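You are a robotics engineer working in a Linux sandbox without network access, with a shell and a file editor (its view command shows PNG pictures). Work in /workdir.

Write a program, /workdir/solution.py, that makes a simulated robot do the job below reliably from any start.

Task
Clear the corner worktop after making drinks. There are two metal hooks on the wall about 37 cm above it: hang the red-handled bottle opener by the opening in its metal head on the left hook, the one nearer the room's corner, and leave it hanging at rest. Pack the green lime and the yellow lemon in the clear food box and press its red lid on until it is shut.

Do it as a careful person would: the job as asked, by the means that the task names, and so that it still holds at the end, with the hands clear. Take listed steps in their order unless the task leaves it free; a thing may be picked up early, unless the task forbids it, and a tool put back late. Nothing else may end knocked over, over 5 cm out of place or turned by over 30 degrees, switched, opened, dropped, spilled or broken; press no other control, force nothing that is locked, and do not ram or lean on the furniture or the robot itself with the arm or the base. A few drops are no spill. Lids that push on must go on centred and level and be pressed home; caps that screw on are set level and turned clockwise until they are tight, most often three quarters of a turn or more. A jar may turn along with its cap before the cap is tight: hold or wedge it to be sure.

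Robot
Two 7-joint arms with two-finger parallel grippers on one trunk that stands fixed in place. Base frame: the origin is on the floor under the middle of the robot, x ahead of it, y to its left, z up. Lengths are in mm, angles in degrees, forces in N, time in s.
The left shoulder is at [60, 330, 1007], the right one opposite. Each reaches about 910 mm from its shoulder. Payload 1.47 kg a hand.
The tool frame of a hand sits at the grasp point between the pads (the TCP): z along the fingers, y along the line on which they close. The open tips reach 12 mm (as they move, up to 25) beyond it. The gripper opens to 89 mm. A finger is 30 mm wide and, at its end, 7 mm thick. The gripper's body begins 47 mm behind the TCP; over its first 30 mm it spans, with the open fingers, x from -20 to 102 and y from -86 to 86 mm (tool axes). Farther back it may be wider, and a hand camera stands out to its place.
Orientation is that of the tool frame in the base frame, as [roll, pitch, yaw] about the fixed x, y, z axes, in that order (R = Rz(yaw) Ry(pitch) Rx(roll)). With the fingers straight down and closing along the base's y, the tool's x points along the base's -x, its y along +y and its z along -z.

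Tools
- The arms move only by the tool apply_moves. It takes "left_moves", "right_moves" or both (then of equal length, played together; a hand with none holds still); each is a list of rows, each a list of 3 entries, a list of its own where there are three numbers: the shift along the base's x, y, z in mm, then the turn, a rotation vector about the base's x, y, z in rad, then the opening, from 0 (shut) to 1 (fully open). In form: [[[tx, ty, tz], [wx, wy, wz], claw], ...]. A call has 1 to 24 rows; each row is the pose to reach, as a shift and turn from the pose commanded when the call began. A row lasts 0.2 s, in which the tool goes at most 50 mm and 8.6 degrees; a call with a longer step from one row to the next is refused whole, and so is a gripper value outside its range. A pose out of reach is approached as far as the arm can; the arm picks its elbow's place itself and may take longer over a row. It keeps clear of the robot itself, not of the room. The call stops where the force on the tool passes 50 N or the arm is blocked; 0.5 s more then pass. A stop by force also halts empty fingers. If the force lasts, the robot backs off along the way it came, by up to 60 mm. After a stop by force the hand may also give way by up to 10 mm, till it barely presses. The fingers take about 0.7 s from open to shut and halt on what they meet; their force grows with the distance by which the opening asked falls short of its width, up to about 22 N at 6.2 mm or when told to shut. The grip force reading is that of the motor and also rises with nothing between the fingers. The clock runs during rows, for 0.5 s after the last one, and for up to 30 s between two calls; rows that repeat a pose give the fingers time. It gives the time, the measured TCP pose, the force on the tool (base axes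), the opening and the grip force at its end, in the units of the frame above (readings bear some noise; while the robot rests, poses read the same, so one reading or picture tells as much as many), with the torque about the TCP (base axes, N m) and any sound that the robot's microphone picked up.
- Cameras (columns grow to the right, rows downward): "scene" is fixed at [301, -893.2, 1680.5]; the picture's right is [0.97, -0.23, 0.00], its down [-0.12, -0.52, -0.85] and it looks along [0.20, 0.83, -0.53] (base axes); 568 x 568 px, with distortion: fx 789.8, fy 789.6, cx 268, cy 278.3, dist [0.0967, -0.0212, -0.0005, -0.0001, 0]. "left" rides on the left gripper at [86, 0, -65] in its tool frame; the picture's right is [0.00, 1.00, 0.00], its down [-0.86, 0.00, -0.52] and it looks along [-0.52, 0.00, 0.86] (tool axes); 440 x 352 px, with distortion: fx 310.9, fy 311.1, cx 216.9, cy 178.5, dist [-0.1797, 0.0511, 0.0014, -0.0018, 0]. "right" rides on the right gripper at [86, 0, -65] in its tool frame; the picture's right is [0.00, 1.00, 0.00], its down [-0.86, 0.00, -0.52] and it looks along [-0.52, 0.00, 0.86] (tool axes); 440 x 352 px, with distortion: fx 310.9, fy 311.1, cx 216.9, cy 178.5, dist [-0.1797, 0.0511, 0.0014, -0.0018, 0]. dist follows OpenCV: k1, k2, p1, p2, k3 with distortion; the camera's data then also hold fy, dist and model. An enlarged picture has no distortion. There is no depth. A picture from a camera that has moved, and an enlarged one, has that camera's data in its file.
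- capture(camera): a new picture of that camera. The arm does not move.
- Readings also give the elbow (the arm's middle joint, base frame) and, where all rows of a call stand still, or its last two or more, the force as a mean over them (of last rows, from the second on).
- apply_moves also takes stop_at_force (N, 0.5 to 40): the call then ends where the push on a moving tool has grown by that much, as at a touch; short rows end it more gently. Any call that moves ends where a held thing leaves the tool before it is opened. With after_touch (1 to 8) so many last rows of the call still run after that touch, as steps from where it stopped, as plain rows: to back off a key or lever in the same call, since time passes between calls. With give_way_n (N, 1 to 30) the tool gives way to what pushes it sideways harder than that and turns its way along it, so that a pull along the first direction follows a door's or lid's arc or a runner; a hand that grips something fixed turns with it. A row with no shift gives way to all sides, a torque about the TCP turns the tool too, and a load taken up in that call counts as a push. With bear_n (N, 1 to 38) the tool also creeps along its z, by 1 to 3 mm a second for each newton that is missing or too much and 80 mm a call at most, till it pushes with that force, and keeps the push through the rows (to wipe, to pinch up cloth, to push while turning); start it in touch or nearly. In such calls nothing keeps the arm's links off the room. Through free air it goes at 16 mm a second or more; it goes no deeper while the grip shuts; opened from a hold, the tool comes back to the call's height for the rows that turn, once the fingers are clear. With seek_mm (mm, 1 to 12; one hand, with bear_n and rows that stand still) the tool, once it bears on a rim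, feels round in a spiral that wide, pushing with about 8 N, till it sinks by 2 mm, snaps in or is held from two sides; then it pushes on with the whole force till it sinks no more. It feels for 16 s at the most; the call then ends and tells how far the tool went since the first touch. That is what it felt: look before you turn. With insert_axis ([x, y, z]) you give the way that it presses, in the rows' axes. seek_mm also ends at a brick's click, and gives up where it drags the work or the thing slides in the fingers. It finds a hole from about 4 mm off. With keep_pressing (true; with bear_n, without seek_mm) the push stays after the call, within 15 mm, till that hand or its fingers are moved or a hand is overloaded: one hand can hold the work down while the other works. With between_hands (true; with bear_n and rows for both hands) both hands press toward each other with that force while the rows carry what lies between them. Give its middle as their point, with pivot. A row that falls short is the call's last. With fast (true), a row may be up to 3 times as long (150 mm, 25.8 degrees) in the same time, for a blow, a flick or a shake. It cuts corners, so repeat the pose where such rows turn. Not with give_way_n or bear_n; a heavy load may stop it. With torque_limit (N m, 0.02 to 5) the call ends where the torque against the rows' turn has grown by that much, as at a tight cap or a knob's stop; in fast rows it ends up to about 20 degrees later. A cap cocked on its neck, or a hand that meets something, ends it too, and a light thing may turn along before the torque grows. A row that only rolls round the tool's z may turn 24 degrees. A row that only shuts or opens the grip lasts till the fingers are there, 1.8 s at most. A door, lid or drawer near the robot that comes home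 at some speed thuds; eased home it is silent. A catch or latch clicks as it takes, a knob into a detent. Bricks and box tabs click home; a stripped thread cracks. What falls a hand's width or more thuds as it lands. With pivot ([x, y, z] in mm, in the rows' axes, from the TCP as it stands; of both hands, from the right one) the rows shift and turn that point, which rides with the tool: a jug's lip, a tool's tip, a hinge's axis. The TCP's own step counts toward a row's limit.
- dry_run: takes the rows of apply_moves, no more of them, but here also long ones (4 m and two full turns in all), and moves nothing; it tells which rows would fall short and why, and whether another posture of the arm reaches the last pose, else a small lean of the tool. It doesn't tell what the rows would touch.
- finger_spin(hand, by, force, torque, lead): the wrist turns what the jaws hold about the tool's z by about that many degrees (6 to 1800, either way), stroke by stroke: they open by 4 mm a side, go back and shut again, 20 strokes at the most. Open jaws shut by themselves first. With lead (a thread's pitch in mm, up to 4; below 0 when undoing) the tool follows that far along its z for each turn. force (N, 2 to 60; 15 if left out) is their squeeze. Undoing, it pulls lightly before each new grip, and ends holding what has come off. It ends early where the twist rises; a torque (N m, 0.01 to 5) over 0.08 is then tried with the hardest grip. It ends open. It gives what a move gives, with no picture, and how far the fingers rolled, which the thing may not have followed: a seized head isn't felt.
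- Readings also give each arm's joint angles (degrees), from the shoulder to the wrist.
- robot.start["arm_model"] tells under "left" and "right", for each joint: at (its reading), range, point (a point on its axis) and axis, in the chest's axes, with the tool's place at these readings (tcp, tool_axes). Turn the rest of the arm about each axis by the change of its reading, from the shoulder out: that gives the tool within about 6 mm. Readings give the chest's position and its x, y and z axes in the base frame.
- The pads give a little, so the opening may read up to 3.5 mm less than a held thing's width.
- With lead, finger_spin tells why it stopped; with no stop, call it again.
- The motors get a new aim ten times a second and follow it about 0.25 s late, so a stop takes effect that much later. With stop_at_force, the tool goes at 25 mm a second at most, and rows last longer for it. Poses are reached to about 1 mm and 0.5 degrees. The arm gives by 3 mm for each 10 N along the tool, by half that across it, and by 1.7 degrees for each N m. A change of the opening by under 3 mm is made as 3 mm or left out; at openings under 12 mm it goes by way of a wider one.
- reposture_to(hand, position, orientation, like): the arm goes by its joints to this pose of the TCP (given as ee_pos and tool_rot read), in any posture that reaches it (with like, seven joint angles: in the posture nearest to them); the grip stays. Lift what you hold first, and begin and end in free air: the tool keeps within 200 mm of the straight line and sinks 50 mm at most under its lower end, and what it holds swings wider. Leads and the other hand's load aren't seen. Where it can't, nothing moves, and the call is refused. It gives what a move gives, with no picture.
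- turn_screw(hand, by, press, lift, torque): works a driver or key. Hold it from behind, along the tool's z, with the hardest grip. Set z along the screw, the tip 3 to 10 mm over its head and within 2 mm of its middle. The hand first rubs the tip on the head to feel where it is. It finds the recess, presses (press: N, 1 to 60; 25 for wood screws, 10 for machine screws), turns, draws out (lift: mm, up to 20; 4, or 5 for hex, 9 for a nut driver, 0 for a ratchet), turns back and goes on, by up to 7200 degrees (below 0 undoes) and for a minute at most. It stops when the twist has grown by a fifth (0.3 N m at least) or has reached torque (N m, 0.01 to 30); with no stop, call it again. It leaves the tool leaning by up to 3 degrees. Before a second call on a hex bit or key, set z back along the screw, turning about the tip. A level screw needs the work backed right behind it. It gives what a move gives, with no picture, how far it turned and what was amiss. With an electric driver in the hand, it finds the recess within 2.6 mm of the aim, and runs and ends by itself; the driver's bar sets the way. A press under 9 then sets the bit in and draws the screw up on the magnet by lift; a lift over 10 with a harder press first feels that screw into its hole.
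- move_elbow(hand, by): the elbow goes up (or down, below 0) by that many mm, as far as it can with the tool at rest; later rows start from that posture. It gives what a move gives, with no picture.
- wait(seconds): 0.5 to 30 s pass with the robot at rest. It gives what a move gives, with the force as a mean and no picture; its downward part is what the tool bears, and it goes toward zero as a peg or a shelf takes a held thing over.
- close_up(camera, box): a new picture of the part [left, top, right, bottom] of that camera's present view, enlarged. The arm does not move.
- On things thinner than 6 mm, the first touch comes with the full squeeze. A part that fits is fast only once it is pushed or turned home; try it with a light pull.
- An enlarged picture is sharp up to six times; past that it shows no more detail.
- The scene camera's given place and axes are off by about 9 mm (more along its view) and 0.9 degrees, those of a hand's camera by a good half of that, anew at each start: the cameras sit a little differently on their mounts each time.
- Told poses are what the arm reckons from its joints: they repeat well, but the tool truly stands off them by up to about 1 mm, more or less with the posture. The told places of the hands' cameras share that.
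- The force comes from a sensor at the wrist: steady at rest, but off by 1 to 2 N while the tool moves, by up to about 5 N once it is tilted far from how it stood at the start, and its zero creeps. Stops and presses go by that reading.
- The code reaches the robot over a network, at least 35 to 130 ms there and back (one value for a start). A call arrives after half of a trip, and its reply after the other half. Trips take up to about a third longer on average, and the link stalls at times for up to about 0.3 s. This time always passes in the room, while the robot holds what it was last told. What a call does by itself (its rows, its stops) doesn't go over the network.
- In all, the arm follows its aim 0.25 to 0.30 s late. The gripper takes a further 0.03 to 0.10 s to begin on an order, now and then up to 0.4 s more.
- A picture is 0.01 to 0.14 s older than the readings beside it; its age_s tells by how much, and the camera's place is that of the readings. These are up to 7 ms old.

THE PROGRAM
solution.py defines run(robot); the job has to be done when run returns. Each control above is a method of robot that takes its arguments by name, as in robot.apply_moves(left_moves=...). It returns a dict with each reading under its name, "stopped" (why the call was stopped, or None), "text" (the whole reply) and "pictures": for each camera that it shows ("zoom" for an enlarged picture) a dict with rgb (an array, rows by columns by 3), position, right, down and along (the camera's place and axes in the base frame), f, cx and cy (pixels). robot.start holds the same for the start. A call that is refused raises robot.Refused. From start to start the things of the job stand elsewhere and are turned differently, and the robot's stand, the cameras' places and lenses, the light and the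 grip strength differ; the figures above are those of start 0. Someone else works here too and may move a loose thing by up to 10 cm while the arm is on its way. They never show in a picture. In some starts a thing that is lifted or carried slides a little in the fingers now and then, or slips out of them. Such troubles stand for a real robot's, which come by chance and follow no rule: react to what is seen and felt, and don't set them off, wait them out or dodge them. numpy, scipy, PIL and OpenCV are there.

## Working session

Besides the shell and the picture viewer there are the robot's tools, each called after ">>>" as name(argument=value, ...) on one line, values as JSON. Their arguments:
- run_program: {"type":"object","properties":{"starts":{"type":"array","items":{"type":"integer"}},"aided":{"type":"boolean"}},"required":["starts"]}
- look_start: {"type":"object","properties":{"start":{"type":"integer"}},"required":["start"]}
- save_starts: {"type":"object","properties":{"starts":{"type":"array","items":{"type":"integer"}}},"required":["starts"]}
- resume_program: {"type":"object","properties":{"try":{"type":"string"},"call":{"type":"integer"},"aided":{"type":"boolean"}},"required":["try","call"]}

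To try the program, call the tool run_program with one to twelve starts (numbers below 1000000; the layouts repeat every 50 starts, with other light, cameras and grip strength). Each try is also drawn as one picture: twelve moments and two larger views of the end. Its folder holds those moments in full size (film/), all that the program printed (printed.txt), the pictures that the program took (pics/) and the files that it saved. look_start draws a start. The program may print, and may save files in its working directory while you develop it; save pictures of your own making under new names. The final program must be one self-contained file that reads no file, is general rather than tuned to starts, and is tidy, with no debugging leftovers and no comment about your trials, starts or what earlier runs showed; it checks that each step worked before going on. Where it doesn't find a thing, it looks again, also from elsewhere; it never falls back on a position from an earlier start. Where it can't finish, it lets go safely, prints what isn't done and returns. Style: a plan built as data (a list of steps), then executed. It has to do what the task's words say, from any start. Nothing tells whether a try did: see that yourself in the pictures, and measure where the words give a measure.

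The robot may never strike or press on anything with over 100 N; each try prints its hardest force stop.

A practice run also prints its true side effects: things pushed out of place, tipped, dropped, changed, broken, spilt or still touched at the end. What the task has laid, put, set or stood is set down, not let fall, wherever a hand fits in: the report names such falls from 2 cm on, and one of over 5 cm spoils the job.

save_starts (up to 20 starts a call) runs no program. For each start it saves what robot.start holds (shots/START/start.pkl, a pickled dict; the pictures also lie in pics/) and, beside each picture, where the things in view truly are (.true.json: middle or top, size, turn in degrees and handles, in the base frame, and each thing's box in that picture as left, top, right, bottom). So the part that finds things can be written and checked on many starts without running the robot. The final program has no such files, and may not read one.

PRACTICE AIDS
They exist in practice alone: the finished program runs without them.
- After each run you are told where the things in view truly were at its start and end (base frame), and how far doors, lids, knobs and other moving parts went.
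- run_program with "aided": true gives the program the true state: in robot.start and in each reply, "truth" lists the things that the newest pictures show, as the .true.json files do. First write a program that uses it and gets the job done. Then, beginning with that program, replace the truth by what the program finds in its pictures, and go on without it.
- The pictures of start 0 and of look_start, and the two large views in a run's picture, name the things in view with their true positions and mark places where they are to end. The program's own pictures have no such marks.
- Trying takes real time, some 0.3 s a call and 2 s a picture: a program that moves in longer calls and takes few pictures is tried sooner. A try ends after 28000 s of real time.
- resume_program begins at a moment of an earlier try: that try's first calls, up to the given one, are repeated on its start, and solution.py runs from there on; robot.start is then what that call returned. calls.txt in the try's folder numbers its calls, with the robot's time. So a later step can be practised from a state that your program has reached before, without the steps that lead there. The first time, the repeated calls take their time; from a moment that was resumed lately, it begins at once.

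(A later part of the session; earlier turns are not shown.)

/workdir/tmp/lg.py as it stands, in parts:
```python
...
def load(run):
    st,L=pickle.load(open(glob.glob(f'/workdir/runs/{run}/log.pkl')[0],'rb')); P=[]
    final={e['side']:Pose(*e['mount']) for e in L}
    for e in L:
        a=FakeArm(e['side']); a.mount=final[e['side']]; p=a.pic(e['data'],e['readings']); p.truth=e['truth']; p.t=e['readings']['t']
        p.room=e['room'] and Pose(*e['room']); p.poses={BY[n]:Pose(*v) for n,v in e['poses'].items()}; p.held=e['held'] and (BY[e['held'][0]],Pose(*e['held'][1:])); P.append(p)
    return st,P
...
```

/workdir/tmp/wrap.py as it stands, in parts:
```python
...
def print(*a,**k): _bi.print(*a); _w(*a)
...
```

```bash
cd /workdir/tmp; grep -v "grasp .* None" ../runs/045_start25/dev.txt | cut -c1-150 | head -44
```

```text
 312.8 STEP put the lid on (real 2s, call 149)
 314.2 #0 upturned lid seen 0.95/1.00 [654.3 -0.6 809.2] err [0.3 -1.6 1.2] -0°
 314.2 grasp upturned lid ('left', [0.0, 0.0, -1.0], 'k0', 'o24') 1.0s
 338.8 #1 upturned lid seen 0.90/0.75 [656. 1.5 809.1] moved 3 err [2. 0.5 1.1] -0°
 340.7 grasp upturned lid ('right', [0.61, -0.0, -0.79], 'k0', 'o24') 4.4s
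 362.1 #2 upturned lid seen 0.98/0.74 [654.9 -1.3 807.6] moved 3 err [0.9 -2.3 -0.4] -0°
 363.9 grasp upturned lid ('left', [0.0, 0.0, -1.0], 'k0', 'o24') 1.1s
 381.0 #3 upturned lid seen 0.88/0.75 [656.1 1.8 809. ] moved 4 err [2.1 0.8 1. ] -0°
 383.0 grasp upturned lid ('right', [0.61, -0.0, -0.79], 'k0', 'o24') 4.6s
 404.6 #4 upturned lid seen 0.97/0.75 [654.6 -1.8 807.5] moved 4 err [0.6 -2.8 -0.5] -0°
 406.4 grasp upturned lid ('left', [0.0, 0.0, -1.0], 'k0', 'o24') 1.1s
 406.4 DRAG upturned lid [-37.5 15.4 0. ]
 411.6 #5 upturned lid seen 0.89/0.90 [653.7 0.2 808. ] moved 2 err [-0.3 -0.8 0. ] -0°
 421.1 feel left 8.1 [-1. 0.9 8. ] [662.6 -4.6 832.6] [-0.3 -0.5 0.5]
 426.5 bear 5 [628.8 10.2 832.6] [1.2 -1.6 7.3]
 439.7 #6 upturned lid seen 0.95/1.00 [623.5 13.6 809.2] err [0.5 -1.4 1.2] -1°
 439.7 grasp upturned lid ('left', [0.0, 0.0, -1.0], 'k0', 'o24') 1.1s
 460.3 #7 upturned lid seen 0.92/0.74 [624.9 15.8 809.2] moved 3 err [1.9 0.8 1.2] -0°
 462.3 grasp upturned lid ('right', [0.61, -0.0, -0.79], 'k0', 'o24') 4.5s
 482.5 #8 upturned lid seen 0.78/0.76 [621.8 13.2 807.6] moved 4 err [-1.2 -1.8 -0.4] 0°
 486.8 #9 upturned lid seen 0.84/0.69 [623.9 13.2 807.3] moved 2 err [0.9 -1.8 -0.7] -0°
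 492.6 feel left 1.7 [-0.5 0.5 1.6] [605.7 -69.4 834.6] [-1.2 0.1 2.5]
Setback: the fingers did not catch the upturned lid.
 510.5 #11 upturned lid seen 0.97/1.00 [620.4 13.6 809.1] 
 510.5 grasp upturned lid ('left', [0.0, 0.0, -1.0], 'k0', 'o24') 1.4s
 532.1 #12 upturned lid seen 0.89/0.75 [621.9 16.5 809.1] moved 3 
 534.1 grasp upturned lid ('right', [0.61, 0.02, -0.79], 'k0', 'o24') 4.4s
 554.9 #13 upturned lid seen 0.80/0.74 [620.7 13.3 808. ] moved 4 
 557.5 grasp upturned lid ('left', [0.0, 0.0, -1.0], 'k0', 'o24') 1.3s
 574.3 #14 upturned lid seen 0.91/0.80 [622.2 16.7 808.8] moved 4 
 578.7 #15 upturned lid seen 0.89/0.54 [621.5 16.1 808.6] moved 1 
 587.7 SET DOWN upturned lid
 600.1 feel left 11.3 [0.1 -0.2 11.3] [741.7 161.3 833.6] [0.2 -0.3 -0.2]
 601.5 let go upturned lid True w 3.6->20.0 [738.5 77.9 808.3] in box [62.2 -223.8 -21.2] [0.2 -0.4 -0.5]
Setback: the left hand does not reach that far.
 630.4 #19 inspect lid 0.78 None
 630.4 grasp upturned lid ('left', [0.61, 0.01, -0.79], 'k0', 'o24') 2.4s
 647.0 #20 upturned lid seen 0.94/0.40 [735.5 78.7 808.6] moved 4 err [-2.5 0.7 0.6] 0°
 651.3 #21 upturned lid seen 0.96/0.58 [739.2 77.9 807.2] moved 4 err [1.2 -0.1 -0.8] -0°
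 659.8 feel left 3.1 [-0.1 0.5 3.1] [722. 161.7 836. ] [0.3 0.3 0.7]
Setback: the fingers did not catch the upturned lid.
 682.6 #25 inspect lid 0.75 (array([736.1, 72.2, 814.1]), 'tilt 3', 'err [2.1 0.2 6.1] 0°')
 682.6 grasp lid ('left', [-0.0, -0.15, -0.99], 'k0', 'o40') 0.5s
 689.9 #26 lid seen 0.80/0.81 [733.9 72.1 813.2] moved 2 err [-0.1 0.1 5.2] 0°
```

```bash
cd /workdir/tmp; python - <<'E'
import pickle
T=pickle.load(open('../runs/045_start25/trace.pkl','rb'))
print([(round(t[7]),t[8]) for t in T if 492<t[7]<497 or 659<t[7]<664 or 583<t[7]<600])
E
python lg.py 045_start25 1,2,9,15,20,21,24,25 4 1.0 0.8 0 2>&1 | tail -2
```

```text
[(493, 24.8), (494, 4.3), (496, 23.9), (585, 24.4), (586, 3.6), (588, 3.6), (591, 3.6), (597, 3.6), (599, 3.6), (660, 24.4), (661, 4.3), (663, 23.7)]
```

```bash
cd /workdir; ls; wc -l src/*; cat tmp/build.sh
```

```text
old
pics
runs
shots
solution.py
src
start0
tmp
  130 src/00_head.py
  146 src/10_arm.py
   36 src/20_room.py
  161 src/30_plan.py
  180 src/40_drive.py
  194 src/50_vision.py
  145 src/55_shapes.py
  185 src/60_find.py
  176 src/65_cell.py
  316 src/70_handle.py
  433 src/80_steps.py
 2102 total
#!/bin/bash
# build.sh [extra files]: the program, with development wrappers if named
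cd /workdir; cat src/*.py "$@" > solution.py; python -c "import ast;ast.parse(open('solution.py').read())"
```

```bash
cd /workdir; cat src/65_cell* src/70_handle*
```

```text
# ---------------------------------------------------------------- what the robot knows

BOX_FLOOR = 4.0
SETTLING_TIME = 0.4     # seconds for the arm to come to rest before a picture
# How far each thing may have shifted and turned in the hand, along and about its own axes.
HELD = {OPENER: (6, 1, 3, 0.15, 0.12, 0.05), LID: (5, 1, 1.5, 0.05, 0.1, 0.02),
        LIME: (3, 1.5, 3, 0, 0.1, 0.2), LEMON: (3, 1, 3, 0, 0.1, 0.1)}
LOOKOUTS = [(-270, -200), (-270, -520), (-400, -350), (-130, -130), (-130, -450), (-430, -130), (-400, -700)]


def views(target, directions, distances):
    """Ways to poses from which the camera sees a target in the part of its picture that the fingers leave free."""
    aim = (CAMERA_MOUNT @ Pose(np.zeros(3), turn(0.12 * X))).inverse()
    ways = []
    for direction, distance, roll in product(unit(directions), distances, np.arange(12) * np.pi / 6):
        camera = Pose(target - distance * direction, axes(direction, np.cross(direction, Z + 0.01 * X)) @ about(2, roll))
        ways.append(((distance - distances[0]) / 200, [camera @ aim]))
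    return ways


def shapes(thing):
    """The shapes in which a thing may be found."""
    return LIDS if thing in LIDS else (thing,)


def lies_flat(thing, pose):
    return abs(pose.p[2] - WORKTOP_HEIGHT - thing.half[2]) < 6 and pose.R[2, 2] > 0.995


class Cell:
    """The robot, and what it has found out about its surroundings."""

    def __init__(self, robot):
        self.robot, self.readings = robot, dict(robot.start)
        self.rng = np.random.default_rng(0)
        self.arms = {side: Arm(self, side) for side in SIDES}
        self.overviews = [Picture(robot.start["pictures"][side], self.arms[side]) for side in SIDES]
        self.room = None
        self.hook = None        # the middle of the hook's plate, with the room's axes
        self.poses = {}         # where each thing was last seen
        self.missing = {}       # where things were last that have to be searched for
        self.tries = Counter()  # how often each hold has been tried, and each thing searched for in vain
        self.set_places = defaultdict(list)     # where things have been set down
        self.slips = 0          # how often something has slipped out of a hand
        self.wariness = 0.0     # how much more room the walls are given since the hand has met them
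        self.box_home = None    # where the box stood before it or its lid was dragged
        self.shut = False       # whether the lid has snapped shut and not popped open since

    @property
    def ready(self):
        """The arms whose cameras have been measured."""
        return [arm for arm in self.arms.values() if arm.mount is not CAMERA_MOUNT]

    def call(self, name, **arguments):
        reply = getattr(self.robot, name)(**arguments)
        self.readings.update(reply)
        heard = reply.get("heard") or ""
        if "snap" in heard or "pop" in heard:
            self.shut = heard.rfind("snap") > heard.rfind("pop")
        return reply

    def lose(self, thing, pose):
        self.poses.pop(thing, None)
        self.missing[shapes(thing)[0]] = pose

    def in_box(self, point):
        return BOX in self.poses and bool((np.abs(self.poses[BOX].inner(point)) < (70, 35, 25)).all())

    def laid(self, thing, pose):
        """The pose in which a thing lies flat at this place."""
        floor = WORKTOP_HEIGHT + BOX_FLOOR * (thing not in (BOX, *LIDS) and self.in_box(pose.p))
        return thing.lying(level([*pose.p[:2], floor + thing.half[2]], pose.yaw))

    def clearances(self, balls, ignore=()):
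        """The room between balls and the walls, and between them and the loose things."""
        points, radii = balls[..., :3], balls[..., 3]
        walls = furniture_distance(self.room.inner(points) + 6 * Z) - radii
        loose = [thing.distance(pose.inner(points)) - radii for thing, pose in self.poses.items() if thing not in ignore]
        return walls.min(), np.min(loose, initial=FAR)

    def look(self, arm):
        """Take a picture, and measure in it how the load sits in the hand."""
        time.sleep(SETTLING_TIME)
        arm.call("capture", camera=arm.side)
        picture = Picture(self.readings["pictures"][arm.side], arm)
        if thing := arm.held:
            found = max((fit([picture], thing.parts, arm.pose @ arm.in_hand, HELD[thing], reach, thing.roughness)
                         for reach in (4, 9, 16)), key=lambda f: f.support)
            if found.support > 0.4:
                arm.in_hand = arm.pose.inverse() @ found.pose
            elif thing not in FRUIT:
                raise Setback(f"the {thing.name} does not sit in the hand as it should")
            picture.hide(thing.parts, arm.pose @ arm.in_hand)
        return picture

    def spot(self, picture, thing, least=SURE):
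        """Look for a thing in a picture and note where it is. Tells whether it was seen."""
        last = self.poses.get(thing)
        if last and not lies_flat(thing, last):
            found = fit([picture], thing.parts, last, np.divide(LOOSE, 4), 8, thing.roughness)
        else:
            guesses = filter(None, [last, search(picture, thing, self.room).pose])
            found = flat_fit([picture], thing, [self.laid(thing, guess) for guess in guesses], 8)
        if found.merit < least:
            return False
        self.poses[thing] = found.pose
        if last and thing not in (OPENER, *LIDS) and found.pose.R[:, 0] @ last.R[:, 0] < 0:
            self.poses[thing] = found.pose @ level(np.zeros(3), np.pi)
        return True

    def survey(self, picture, but):
        """Note anew where the things lie that a picture happens to show."""
        for thing, pose in list(self.poses.items()):
            if thing is not but and lies_flat(thing, pose):
                self.spot(picture, thing, 0.75)

    def look_from(self, ways_for, target):
        """Take a picture with the arm that is at work or else the nearer one, whichever gets to one of its ways."""
        arms = sorted(self.ready, key=lambda arm: (arm.resting, np.linalg.norm(arm.kin.shoulder - target)))
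        for arm in arms:
            try:
                arm.move(ways_for(arm))
                if arm.width < 60:
                    arm.grip(70)
                return self.look(arm)
            except Setback:
                if arm is arms[-1]:
                    raise

    def look_down(self, target, distances=(330, 400), unlike=None):
        """Take a picture of a place on the worktop, if need be from another side than an earlier one."""
        def ways_for(arm):
            outward = unit((target - arm.kin.shoulder) * [1, 1, 0])
            slants = [(0.3, 0), (0.7, 0)] + [(0, 0), (0.6, -1.1), (0.6, 1.1), (1.2, -0.3), (1.2, 0.3)] * bool(unlike)
            directions = [unit(slope * about(2, swing) @ outward - Z) for slope, swing in slants]
            novel = [d for d in directions if not unlike or d @ unit(target - unlike.camera.p) < 0.91]
            return views(target, novel, distances)

        return self.look_from(ways_for, target)

    def inspect(self, thing, place):
        """Look at a place from two sides, and note the thing if it is there, be it flat or leaning."""
        first = self.look_down(place, (260, 330, 400))
        pictures = [first, self.look_down(place, (260, 330, 400), first)]
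        fits = [(flat_fit(pictures, shape, [self.laid(shape, search(picture, shape, self.room).pose)
                                            for picture in pictures], 8), shape, 0) for shape in shapes(thing)]
        if thing is not BOX and max(found.merit for found, _, _ in fits) < 0.9:
            fits += [(search_aloft(pictures, shape, self.room, self.rng), shape, 0.12) for shape in shapes(thing)]
        found, shape, _ = max(fits, key=lambda entry: entry[0].merit - entry[2])
        if found.merit > SURE:
            self.poses[shape] = found.pose

    def find(self, thing):
        """Unless it is known where a thing is, look for it: first where it last was, then all over the worktop.

        Gives the shape in which it was found.
        """
        targets = [self.room.outer([x, y, 20]) for x, y in LOOKOUTS]
        if thing in self.missing:
            x, y, _ = self.room.inner(self.missing[thing].p)
            targets.insert(0, self.room.outer([min(x, -100), min(y, -100), 20]))
        while not (known := [shape for shape in shapes(thing) if shape in self.poses]):
            if not targets or self.tries[thing] > 2:
                self.tries[thing] += 1
                raise Setback(f"the {thing.name} is nowhere to be seen")
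            picture = self.look_down(targets.pop(0))
            self.survey(picture, thing)
            found, shape = max(((search(picture, shape, self.room), shape) for shape in shapes(thing)),
                               key=lambda entry: entry[0].merit)
            if found.merit > 0.92:
                self.spot(picture, shape)
            elif found.merit > 0.2:
                self.inspect(thing, found.pose.p)
        return known[0]


# ---------------------------------------------------------------- picking up and setting down

LIFT = 85.0
OVERSHOOT = 6.0         # how far a move that feels for a touch aims beyond it
LONGEST_PULL = 90.0
WRIST_BALLS = chain((0, 0, -165), (0, 0, -240), 46, 2)
HANDY_PLACE = np.array([480.0, 50, WORKTOP_HEIGHT])
RECESS = 4.4            # the floor of the lid's recess above its middle
# Where on each thing the finger tips may bear to draw it nearer, the best place first.
DRAG_POINTS = {BOX: [(0, 0, -26)], LID: [(0, 0, RECESS)], UPTURNED: [(0, 0, -3)],
               LIME: [(0, 0, 23)], LEMON: [(0, 0, 28)], OPENER: [(53, 0, -6), (-15, 0, 10)]}


@dataclass(eq=False)
class Hold:
    """A way to grip a thing."""
    cost: float
    tool: Pose              # in the thing's frame
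    width: float            # how far the fingers must open to get round it
    twist: Pose             # how the shutting fingers turn or shift it

    @property
    def in_hand(self):
        return self.tool.inverse() @ self.twist


def leaning_holds(thing, point, depth, rolls, pitches, skews):
    """Holds with the finger tips up to depth beyond a point of the thing, but clear of the worktop."""
    point = np.array(point, float)
    for roll, pitch, skew in product(*({*angles, *np.negative(angles)} for angles in (rolls, pitches, skews))):
        slant = np.radians(skew) * (thing is OPENER)
        width = (thing.width + 31 * abs(np.sin(slant))) / np.cos(slant)
        fingers = np.vstack([hand_balls(width + more) for more in (0, 10)])
        for yaw in (skew, skew + 180):
            R = Rotation.from_euler("ZXY", [yaw, roll, pitch], degrees=True).as_matrix() @ FINGERS_DOWN
            tool = Pose(point, R).backed(tip_reach(thing.width) - depth)
            balls = moved(tool, fingers)
            short = max((balls[:, 3] - balls[:, 2]).max() + 1.3 - thing.half[2], 0) / -R[2, 2]
            if short <= max(depth - 3, 0):
                cost = 0.05 * abs(roll) + 0.06 * abs(pitch) + (skew != 0) + 0.03 * abs(skew)
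                yield Hold(cost, tool.backed(short), width, level(point, slant) @ Pose(-point))


@cache
def holds(thing):
    if thing is OPENER:
        return list(leaning_holds(thing, (-15, 0, 0), 9.5, (0, 10), (0, 15, 30, 45), (0, 20, 40)))
    if thing is UPTURNED:
        # By the tab. A hand that leans toward its camera can turn the lid over; an upright one can only move it.
        tips = [(cost, level([83.2, 3 * side, 1 + 9 * lean], side * np.pi / 2) @ Pose(np.zeros(3), about(1, lean)))
                for side in (-1, 1) for cost, lean in ((0, 0.66), (10, 0))]
        return [Hold(cost, tip @ Pose(tip_reach(0) * Z, FINGERS_DOWN), thing.width, Pose(np.zeros(3))) for cost, tip in tips]
    if thing is LID:
        # By the rim. The outer finger has to meet it first: the inner one would tip the lid and ride over the rim.
        rim = [Hold(hold.cost, hold.tool, hold.width + 6, Pose(-3 * side * Y))
               for x, side in product((12, -12), (-1, 1))
               for hold in leaning_holds(thing, (x, 39.5 * side, 5), 0, (0,), (0, 12), (0,))]
        return [hold for hold in rim if hold.in_hand.p[0] < 0]
    return list(leaning_holds(thing, (0, 0, 0), 8, (0, 15, 30), (0, 12, 30, 45), (0, 30, 60) if thing is LIME else (0,)))


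def approach(tool):
    """The poses on the way to a grip, and the one to which the thing is lifted."""
    return [tool.backed(50).shifted(65 * Z), tool.backed(50), tool, tool.shifted(LIFT * Z)]


@dataclass
class Grasp:
    arm: Arm
    hold: Hold
    opening: float


def crowding(cell, tool, opening, ignore, more_balls=NO_LOAD):
    """What it costs that the hand comes near to walls and loose things on its way to this pose."""
    balls = [moved(tool.backed(distance), hand_balls(opening)) for distance in (0, 15, 30, 50)]
    walls, loose = np.subtract(cell.clearances(np.vstack(balls + [more_balls]), ignore), (cell.wariness, 0))
    return 0.1 * (max(7 - walls, 0) ** 2 + max(5 - loose, 0) ** 2) if walls > 3 and loose > -6 else np.inf


def hold_crowding(cell, thing, hold, opening):
    pose = cell.poses[thing]
    swept = moved(pose.shifted(3 * Z) @ hold.twist, thing.balls) if hold.twist.yaw else NO_LOAD
    return crowding(cell, pose @ hold.tool, opening, [thing], swept)


def choose_grasp(cell, thing, onward):
    """The best grasp from which the thing can go one of the ways that onward gives for its pose in the hand."""
    options = []
    for hold in holds(thing):
        crowd, spare = min((hold_crowding(cell, thing, hold, hold.width + spare) + (22 - spare) / 8, spare)
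                           for spare in (22, 15, 10))
        options.append((hold.cost + crowd + cell.tries[hold] / 2, hold, hold.width + spare))
    least, best = np.inf, None
    for cost, hold, opening in sorted(options, key=lambda option: option[0]):
        ways = None
        for arm in cell.ready:
            if cost + 2 * GOOD_POSTURE >= least:
                return best
            reach, posture = Space(arm, opening, NO_LOAD).best_posture(approach(cell.poses[thing] @ hold.tool), arm.q)
            if cost + reach < least:
                ways = onward(hold.in_hand) if ways is None else ways
                loaded = Space(arm, thing.width, moved(hold.in_hand, thing.balls))
                more, poses, _ = loaded.best_way(ways, posture, least - cost - reach)
                if poses:
                    least, best = cost + reach + more, Grasp(arm, hold, opening)
    return best


def stays(cell, arm, thing, within):
    """Look at a thing and what lies near it. Tells whether it is still within that many mm of where it was."""
    picture, before = cell.look(arm), cell.poses[thing]
    cell.survey(picture, thing)
    if not cell.spot(picture, thing):
        cell.lose(thing, before)
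        return False
    if thing is LIME:       # so round that its turn is hardly to be seen
        cell.poses[thing] = Pose(cell.poses[thing].p, before.R)
    distance, angle = cell.poses[thing].gap(before)
    return distance < within and angle < 0.5


def take(cell, thing, grasp):
    """Grip and lift a thing. Tells whether that was done; it is not if the thing has been moved."""
    arm, hold = grasp.arm, grasp.hold
    crowd = hold_crowding(cell, thing, hold, grasp.opening)
    arm.grip(grasp.opening)
    way_out = arm.move([(0, approach(cell.poses[thing] @ hold.tool))])[:1]
    try:
        for within in (15, 8):
            before = cell.poses[thing]
            if not stays(cell, arm, thing, within):
                return False
            if hold_crowding(cell, thing, hold, grasp.opening) > crowd + 2:
                if thing is LID or np.any(np.greater(cell.poses[thing].gap(before), (4, 0.1))):
                    return False
                cell.poses[thing] = before
            above, near, tool, lifted = approach(cell.poses[thing] @ hold.tool)
            if not arm.can_follow([near, tool, lifted]):
                return False
            way_out = [near, above]
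            if arm.feel(near, 5, 10) > 2.5:
                raise Setback(f"something is in the way above the {thing.name}")
        cell.tries[hold] += 1
        overshoot = 0 if thing is not LID else OVERSHOOT if lies_flat(LID, cell.poses[LID]) else 1.5
        if arm.feel(tool.backed(-overshoot), 1.5 if thing is LID else 4) > overshoot + 4:
            cell.wariness = min(cell.wariness + 4, 12)
            raise Setback(f"the fingers do not get round the {thing.name}")
        arm.grip(0)
        if abs(arm.width - thing.width) > 0.28 * thing.width + 1:
            arm.grip(grasp.opening)
            cell.lose(thing, cell.poses[thing])
            raise Setback(f"the fingers did not catch the {thing.name}")
        arm.held, arm.in_hand = thing, arm.pose.inverse() @ cell.poses.pop(thing) @ hold.twist
        way_out = [arm.pose.shifted(LIFT * Z)]
    finally:
        arm.retreat(way_out, 22)
    return True


def let_go(cell, arm, spare):
    """Open the hand by that much. Tells whether there was room for that."""
    cell.poses[arm.held], arm.held = arm.pose @ arm.in_hand, None
    arm.grip(min(arm.width + spare, FULL_OPENING))
    return arm.width > arm.aim - 2


def back_away(arm):
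    arm.retreat(approach(arm.pose)[1::-1])


def brink(cell, poses):
    """What it costs to carry a thing through these poses, so near to the worktop's front edge."""
    room = min(cell.room.inner(pose.p)[0] for pose in poses) + WORKTOP_DEPTH
    return 6 * ramp(room, 150, 25) if room > 25 else np.inf


def toppling(in_hand):
    """How the upturned lid is stood on its long edge, from lying, so that it falls over the right way up."""
    side = -np.round(in_hand.R[2, 1])
    return Pose(np.array([0, 25 * side, 39.5 * abs(side)]), turn(np.radians(112) * side * X))


def slipping_out(tool):
    """Where the fingers go from under the toppling lid."""
    ahead = tool.R[:, 2] * [1, 1, 0]
    return Pose(tool.p - 100 * ahead, axes(ahead - Z, tool.R[:, 0]))


def setting_ways(cell, thing, in_hand):
    """Ways to set a thing down on a free place of the worktop where it is easy to take again."""
    places = []
    for x, y, yaw in product(range(-430, -150, 40), range(-650, -130, 40), np.arange(8) * np.pi / 4):
        pose = thing.lying(level(cell.room.outer([x, y, thing.half[2]]), yaw))
        free = cell.clearances(moved(pose, thing.balls), [thing])[1]
        if free > 20:
            cost = np.linalg.norm(pose.p - HANDY_PLACE) / 100 + max(60 - free, 0) / 20
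            if thing is OPENER:
                cost += 1 - np.cos(yaw - cell.room.yaw)
            if thing is UPTURNED:
                cost += brink(cell, [pose]) + 3 * np.cos(yaw) ** 2 + max(140 - free, 0) / 30
            cost += 2 * sum(pose.gap(other)[0] < 60 and pose.gap(other)[1] < 1 for other in cell.set_places[thing])
            places.append((cost, pose))
    ways = []
    for cost, pose in sorted(places, key=lambda place: place[0])[:96]:
        tool = (pose @ toppling(in_hand) if thing is UPTURNED else pose) @ in_hand.inverse()
        poses = [tool.shifted(LIFT * Z), tool]
        if thing is UPTURNED:
            poses[1:] = [tool.shifted(40 * Z), slipping_out(tool)]
        ways.append((cost + crowding(cell, tool, thing.width + 16, [thing], moved(tool, WRIST_BALLS)), poses))
    return ways


def set_down(cell, arm):
    """Lower the load onto a free place, or where there is no way to one, straight down, and let go on touch."""
    thing = arm.held
    try:
        arm.move(setting_ways(cell, thing, arm.in_hand))
    except Setback:
        if not arm.held:
            raise
    height = (arm.pose @ arm.in_hand).p[2] - WORKTOP_HEIGHT - thing.half[2]
    arm.feel(arm.pose.shifted(-(height + 2 * OVERSHOOT) * Z), 2)
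    let_go(cell, arm, 16)
    cell.poses[thing] = cell.laid(thing, cell.poses[thing])
    cell.set_places[thing].append(cell.poses[thing])
    if thing is UPTURNED:
        cell.lose(thing, cell.poses[thing])
        arm.glide(slipping_out(arm.pose), 8)
    back_away(arm)


def handiest_arm(cell, ways):
    """The arm that is best placed to go one of the ways with shut, empty fingers."""
    return min(cell.ready, key=lambda arm: Space(arm, 0, NO_LOAD).best_way(ways, arm.q)[0] + arm.resting)


def leans(thing, pose):
    return thing in LIDS and pose.R[2, 2] < 0.95


def handy_pull(cell, thing):
    """A shift that draws a thing toward the robot, or off what it leans on, and past its neighbours."""
    pose = cell.poses[thing]
    gap = cell.room.outer(np.clip(cell.room.inner(HANDY_PLACE), -400, -200)) - pose.p
    if leans(thing, pose):
        gap = FAR * pose.R[:, 2]
    best = unit(gap * [1, 1, 0]) * np.clip(np.linalg.norm(gap[:2]), 40, LONGEST_PULL)
    own = [thing, *FRUIT] if thing is BOX else [thing]
    least = min(cell.clearances(moved(pose, thing.balls), own)[1], 3) - 1

    def cost(pull):
        swept = np.array([moved(pose.shifted(part * pull), thing.balls) for part in (0.25, 0.5, 0.75, 1)])
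        walls, loose = cell.clearances(swept + [0, 0, 25, 0], cell.poses)[0], cell.clearances(swept, own)[1]
        return (np.linalg.norm(pull - best) / np.linalg.norm(best) + max(20 - walls, 0) / 10 + max(15 - loose, 0) / 10
                + 10 * (loose < least) + min(brink(cell, [pose.shifted(pull)]) / 3, 20))

    return min((part * about(2, swing) @ best for part in (1, 0.7, 0.45) for swing in np.arange(16) * np.pi / 8), key=cost)


def dragging_ways(cell, thing, pull):
    pose, ways = cell.poses[thing], []
    points = DRAG_POINTS[thing]
    if leans(thing, pose):
        points = [(*np.clip(-80 * unit(pose.R[2, :2]), (-66, -31), (66, 31)), points[0][2])]
    for lean, swing, quarters in product((0.2, 0.45, 0.75), np.arange(8) * np.pi / 4, range(4)):
        R = about(2, np.arctan2(pull[1], pull[0]) + swing) @ about(1, lean) @ about(2, quarters * np.pi / 2) @ FINGERS_DOWN
        balls = moved(Pose(np.zeros(3), R), hand_balls(0))
        lowest = balls[balls[:, 2] < balls[:, 2].min() + 0.1].mean(axis=0)
        for rank, point in enumerate(points):
            tool = Pose(pose.outer(point) - lowest[:3] + lowest[3] * Z, R)
            cost = lean + 4 * rank + quarters % 2 + crowding(cell, tool.shifted(3 * Z + pull), 0, cell.poses)
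            cost += crowding(cell, tool.shifted(3 * Z), 0, FRUIT if thing is BOX else [thing])
            if leans(thing, pose):      # the fingers have to point down its slope, to catch its lower rim
                cost += 8 * ramp(R[:, 2] @ unit(pull), 0.4, 0) + crowding(cell, tool.shifted(10 * Z), 0, ())
            ways.append((cost, approach(tool)[:3] + approach(tool.shifted(pull))[2::-1]))
    return ways


def drag(cell, thing, pull):
    """Shift a thing under the tips of the shut fingers. Tells whether that was done; not if it has been moved."""
    ways = dragging_ways(cell, thing, pull)
    arm = handiest_arm(cell, ways)
    arm.grip(0)
    near, start = arm.move(ways)[1:3]
    pose = cell.poses[thing]
    if not stays(cell, arm, thing, 6):
        return False
    if thing in (BOX, *LIDS):
        cell.box_home = cell.box_home or cell.poses.get(BOX)
    try:
        cell.lose(thing, pose)
        arm.feel(near, 3, 10)
        arm.feel(start.backed(-OVERSHOOT), 2)
        arm.rows([arm.pose.shifted(part ** 2 * pull) for part in np.linspace(0, 1, 24)], bear_n=5)
        cell.lose(thing, pose.shifted(pull))
    finally:
        back_away(arm)
    return True


def pick_up(cell, thing, onward):
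    """Pick a thing up so that it can go its way. If no grasp allows that, move it to a handier place first."""
    for count in range(7):
        shape = cell.find(thing)
        suited = shape is thing and choose_grasp(cell, thing, onward)
        grasp = suited or choose_grasp(cell, shape, partial(setting_ways, cell, shape))
        if grasp is None or count == 4:
            drag(cell, shape, handy_pull(cell, shape))
        elif take(cell, shape, grasp):
            if suited:
                return grasp.arm
            set_down(cell, grasp.arm)
    raise Setback(f"the {thing.name} could not be picked up")
```

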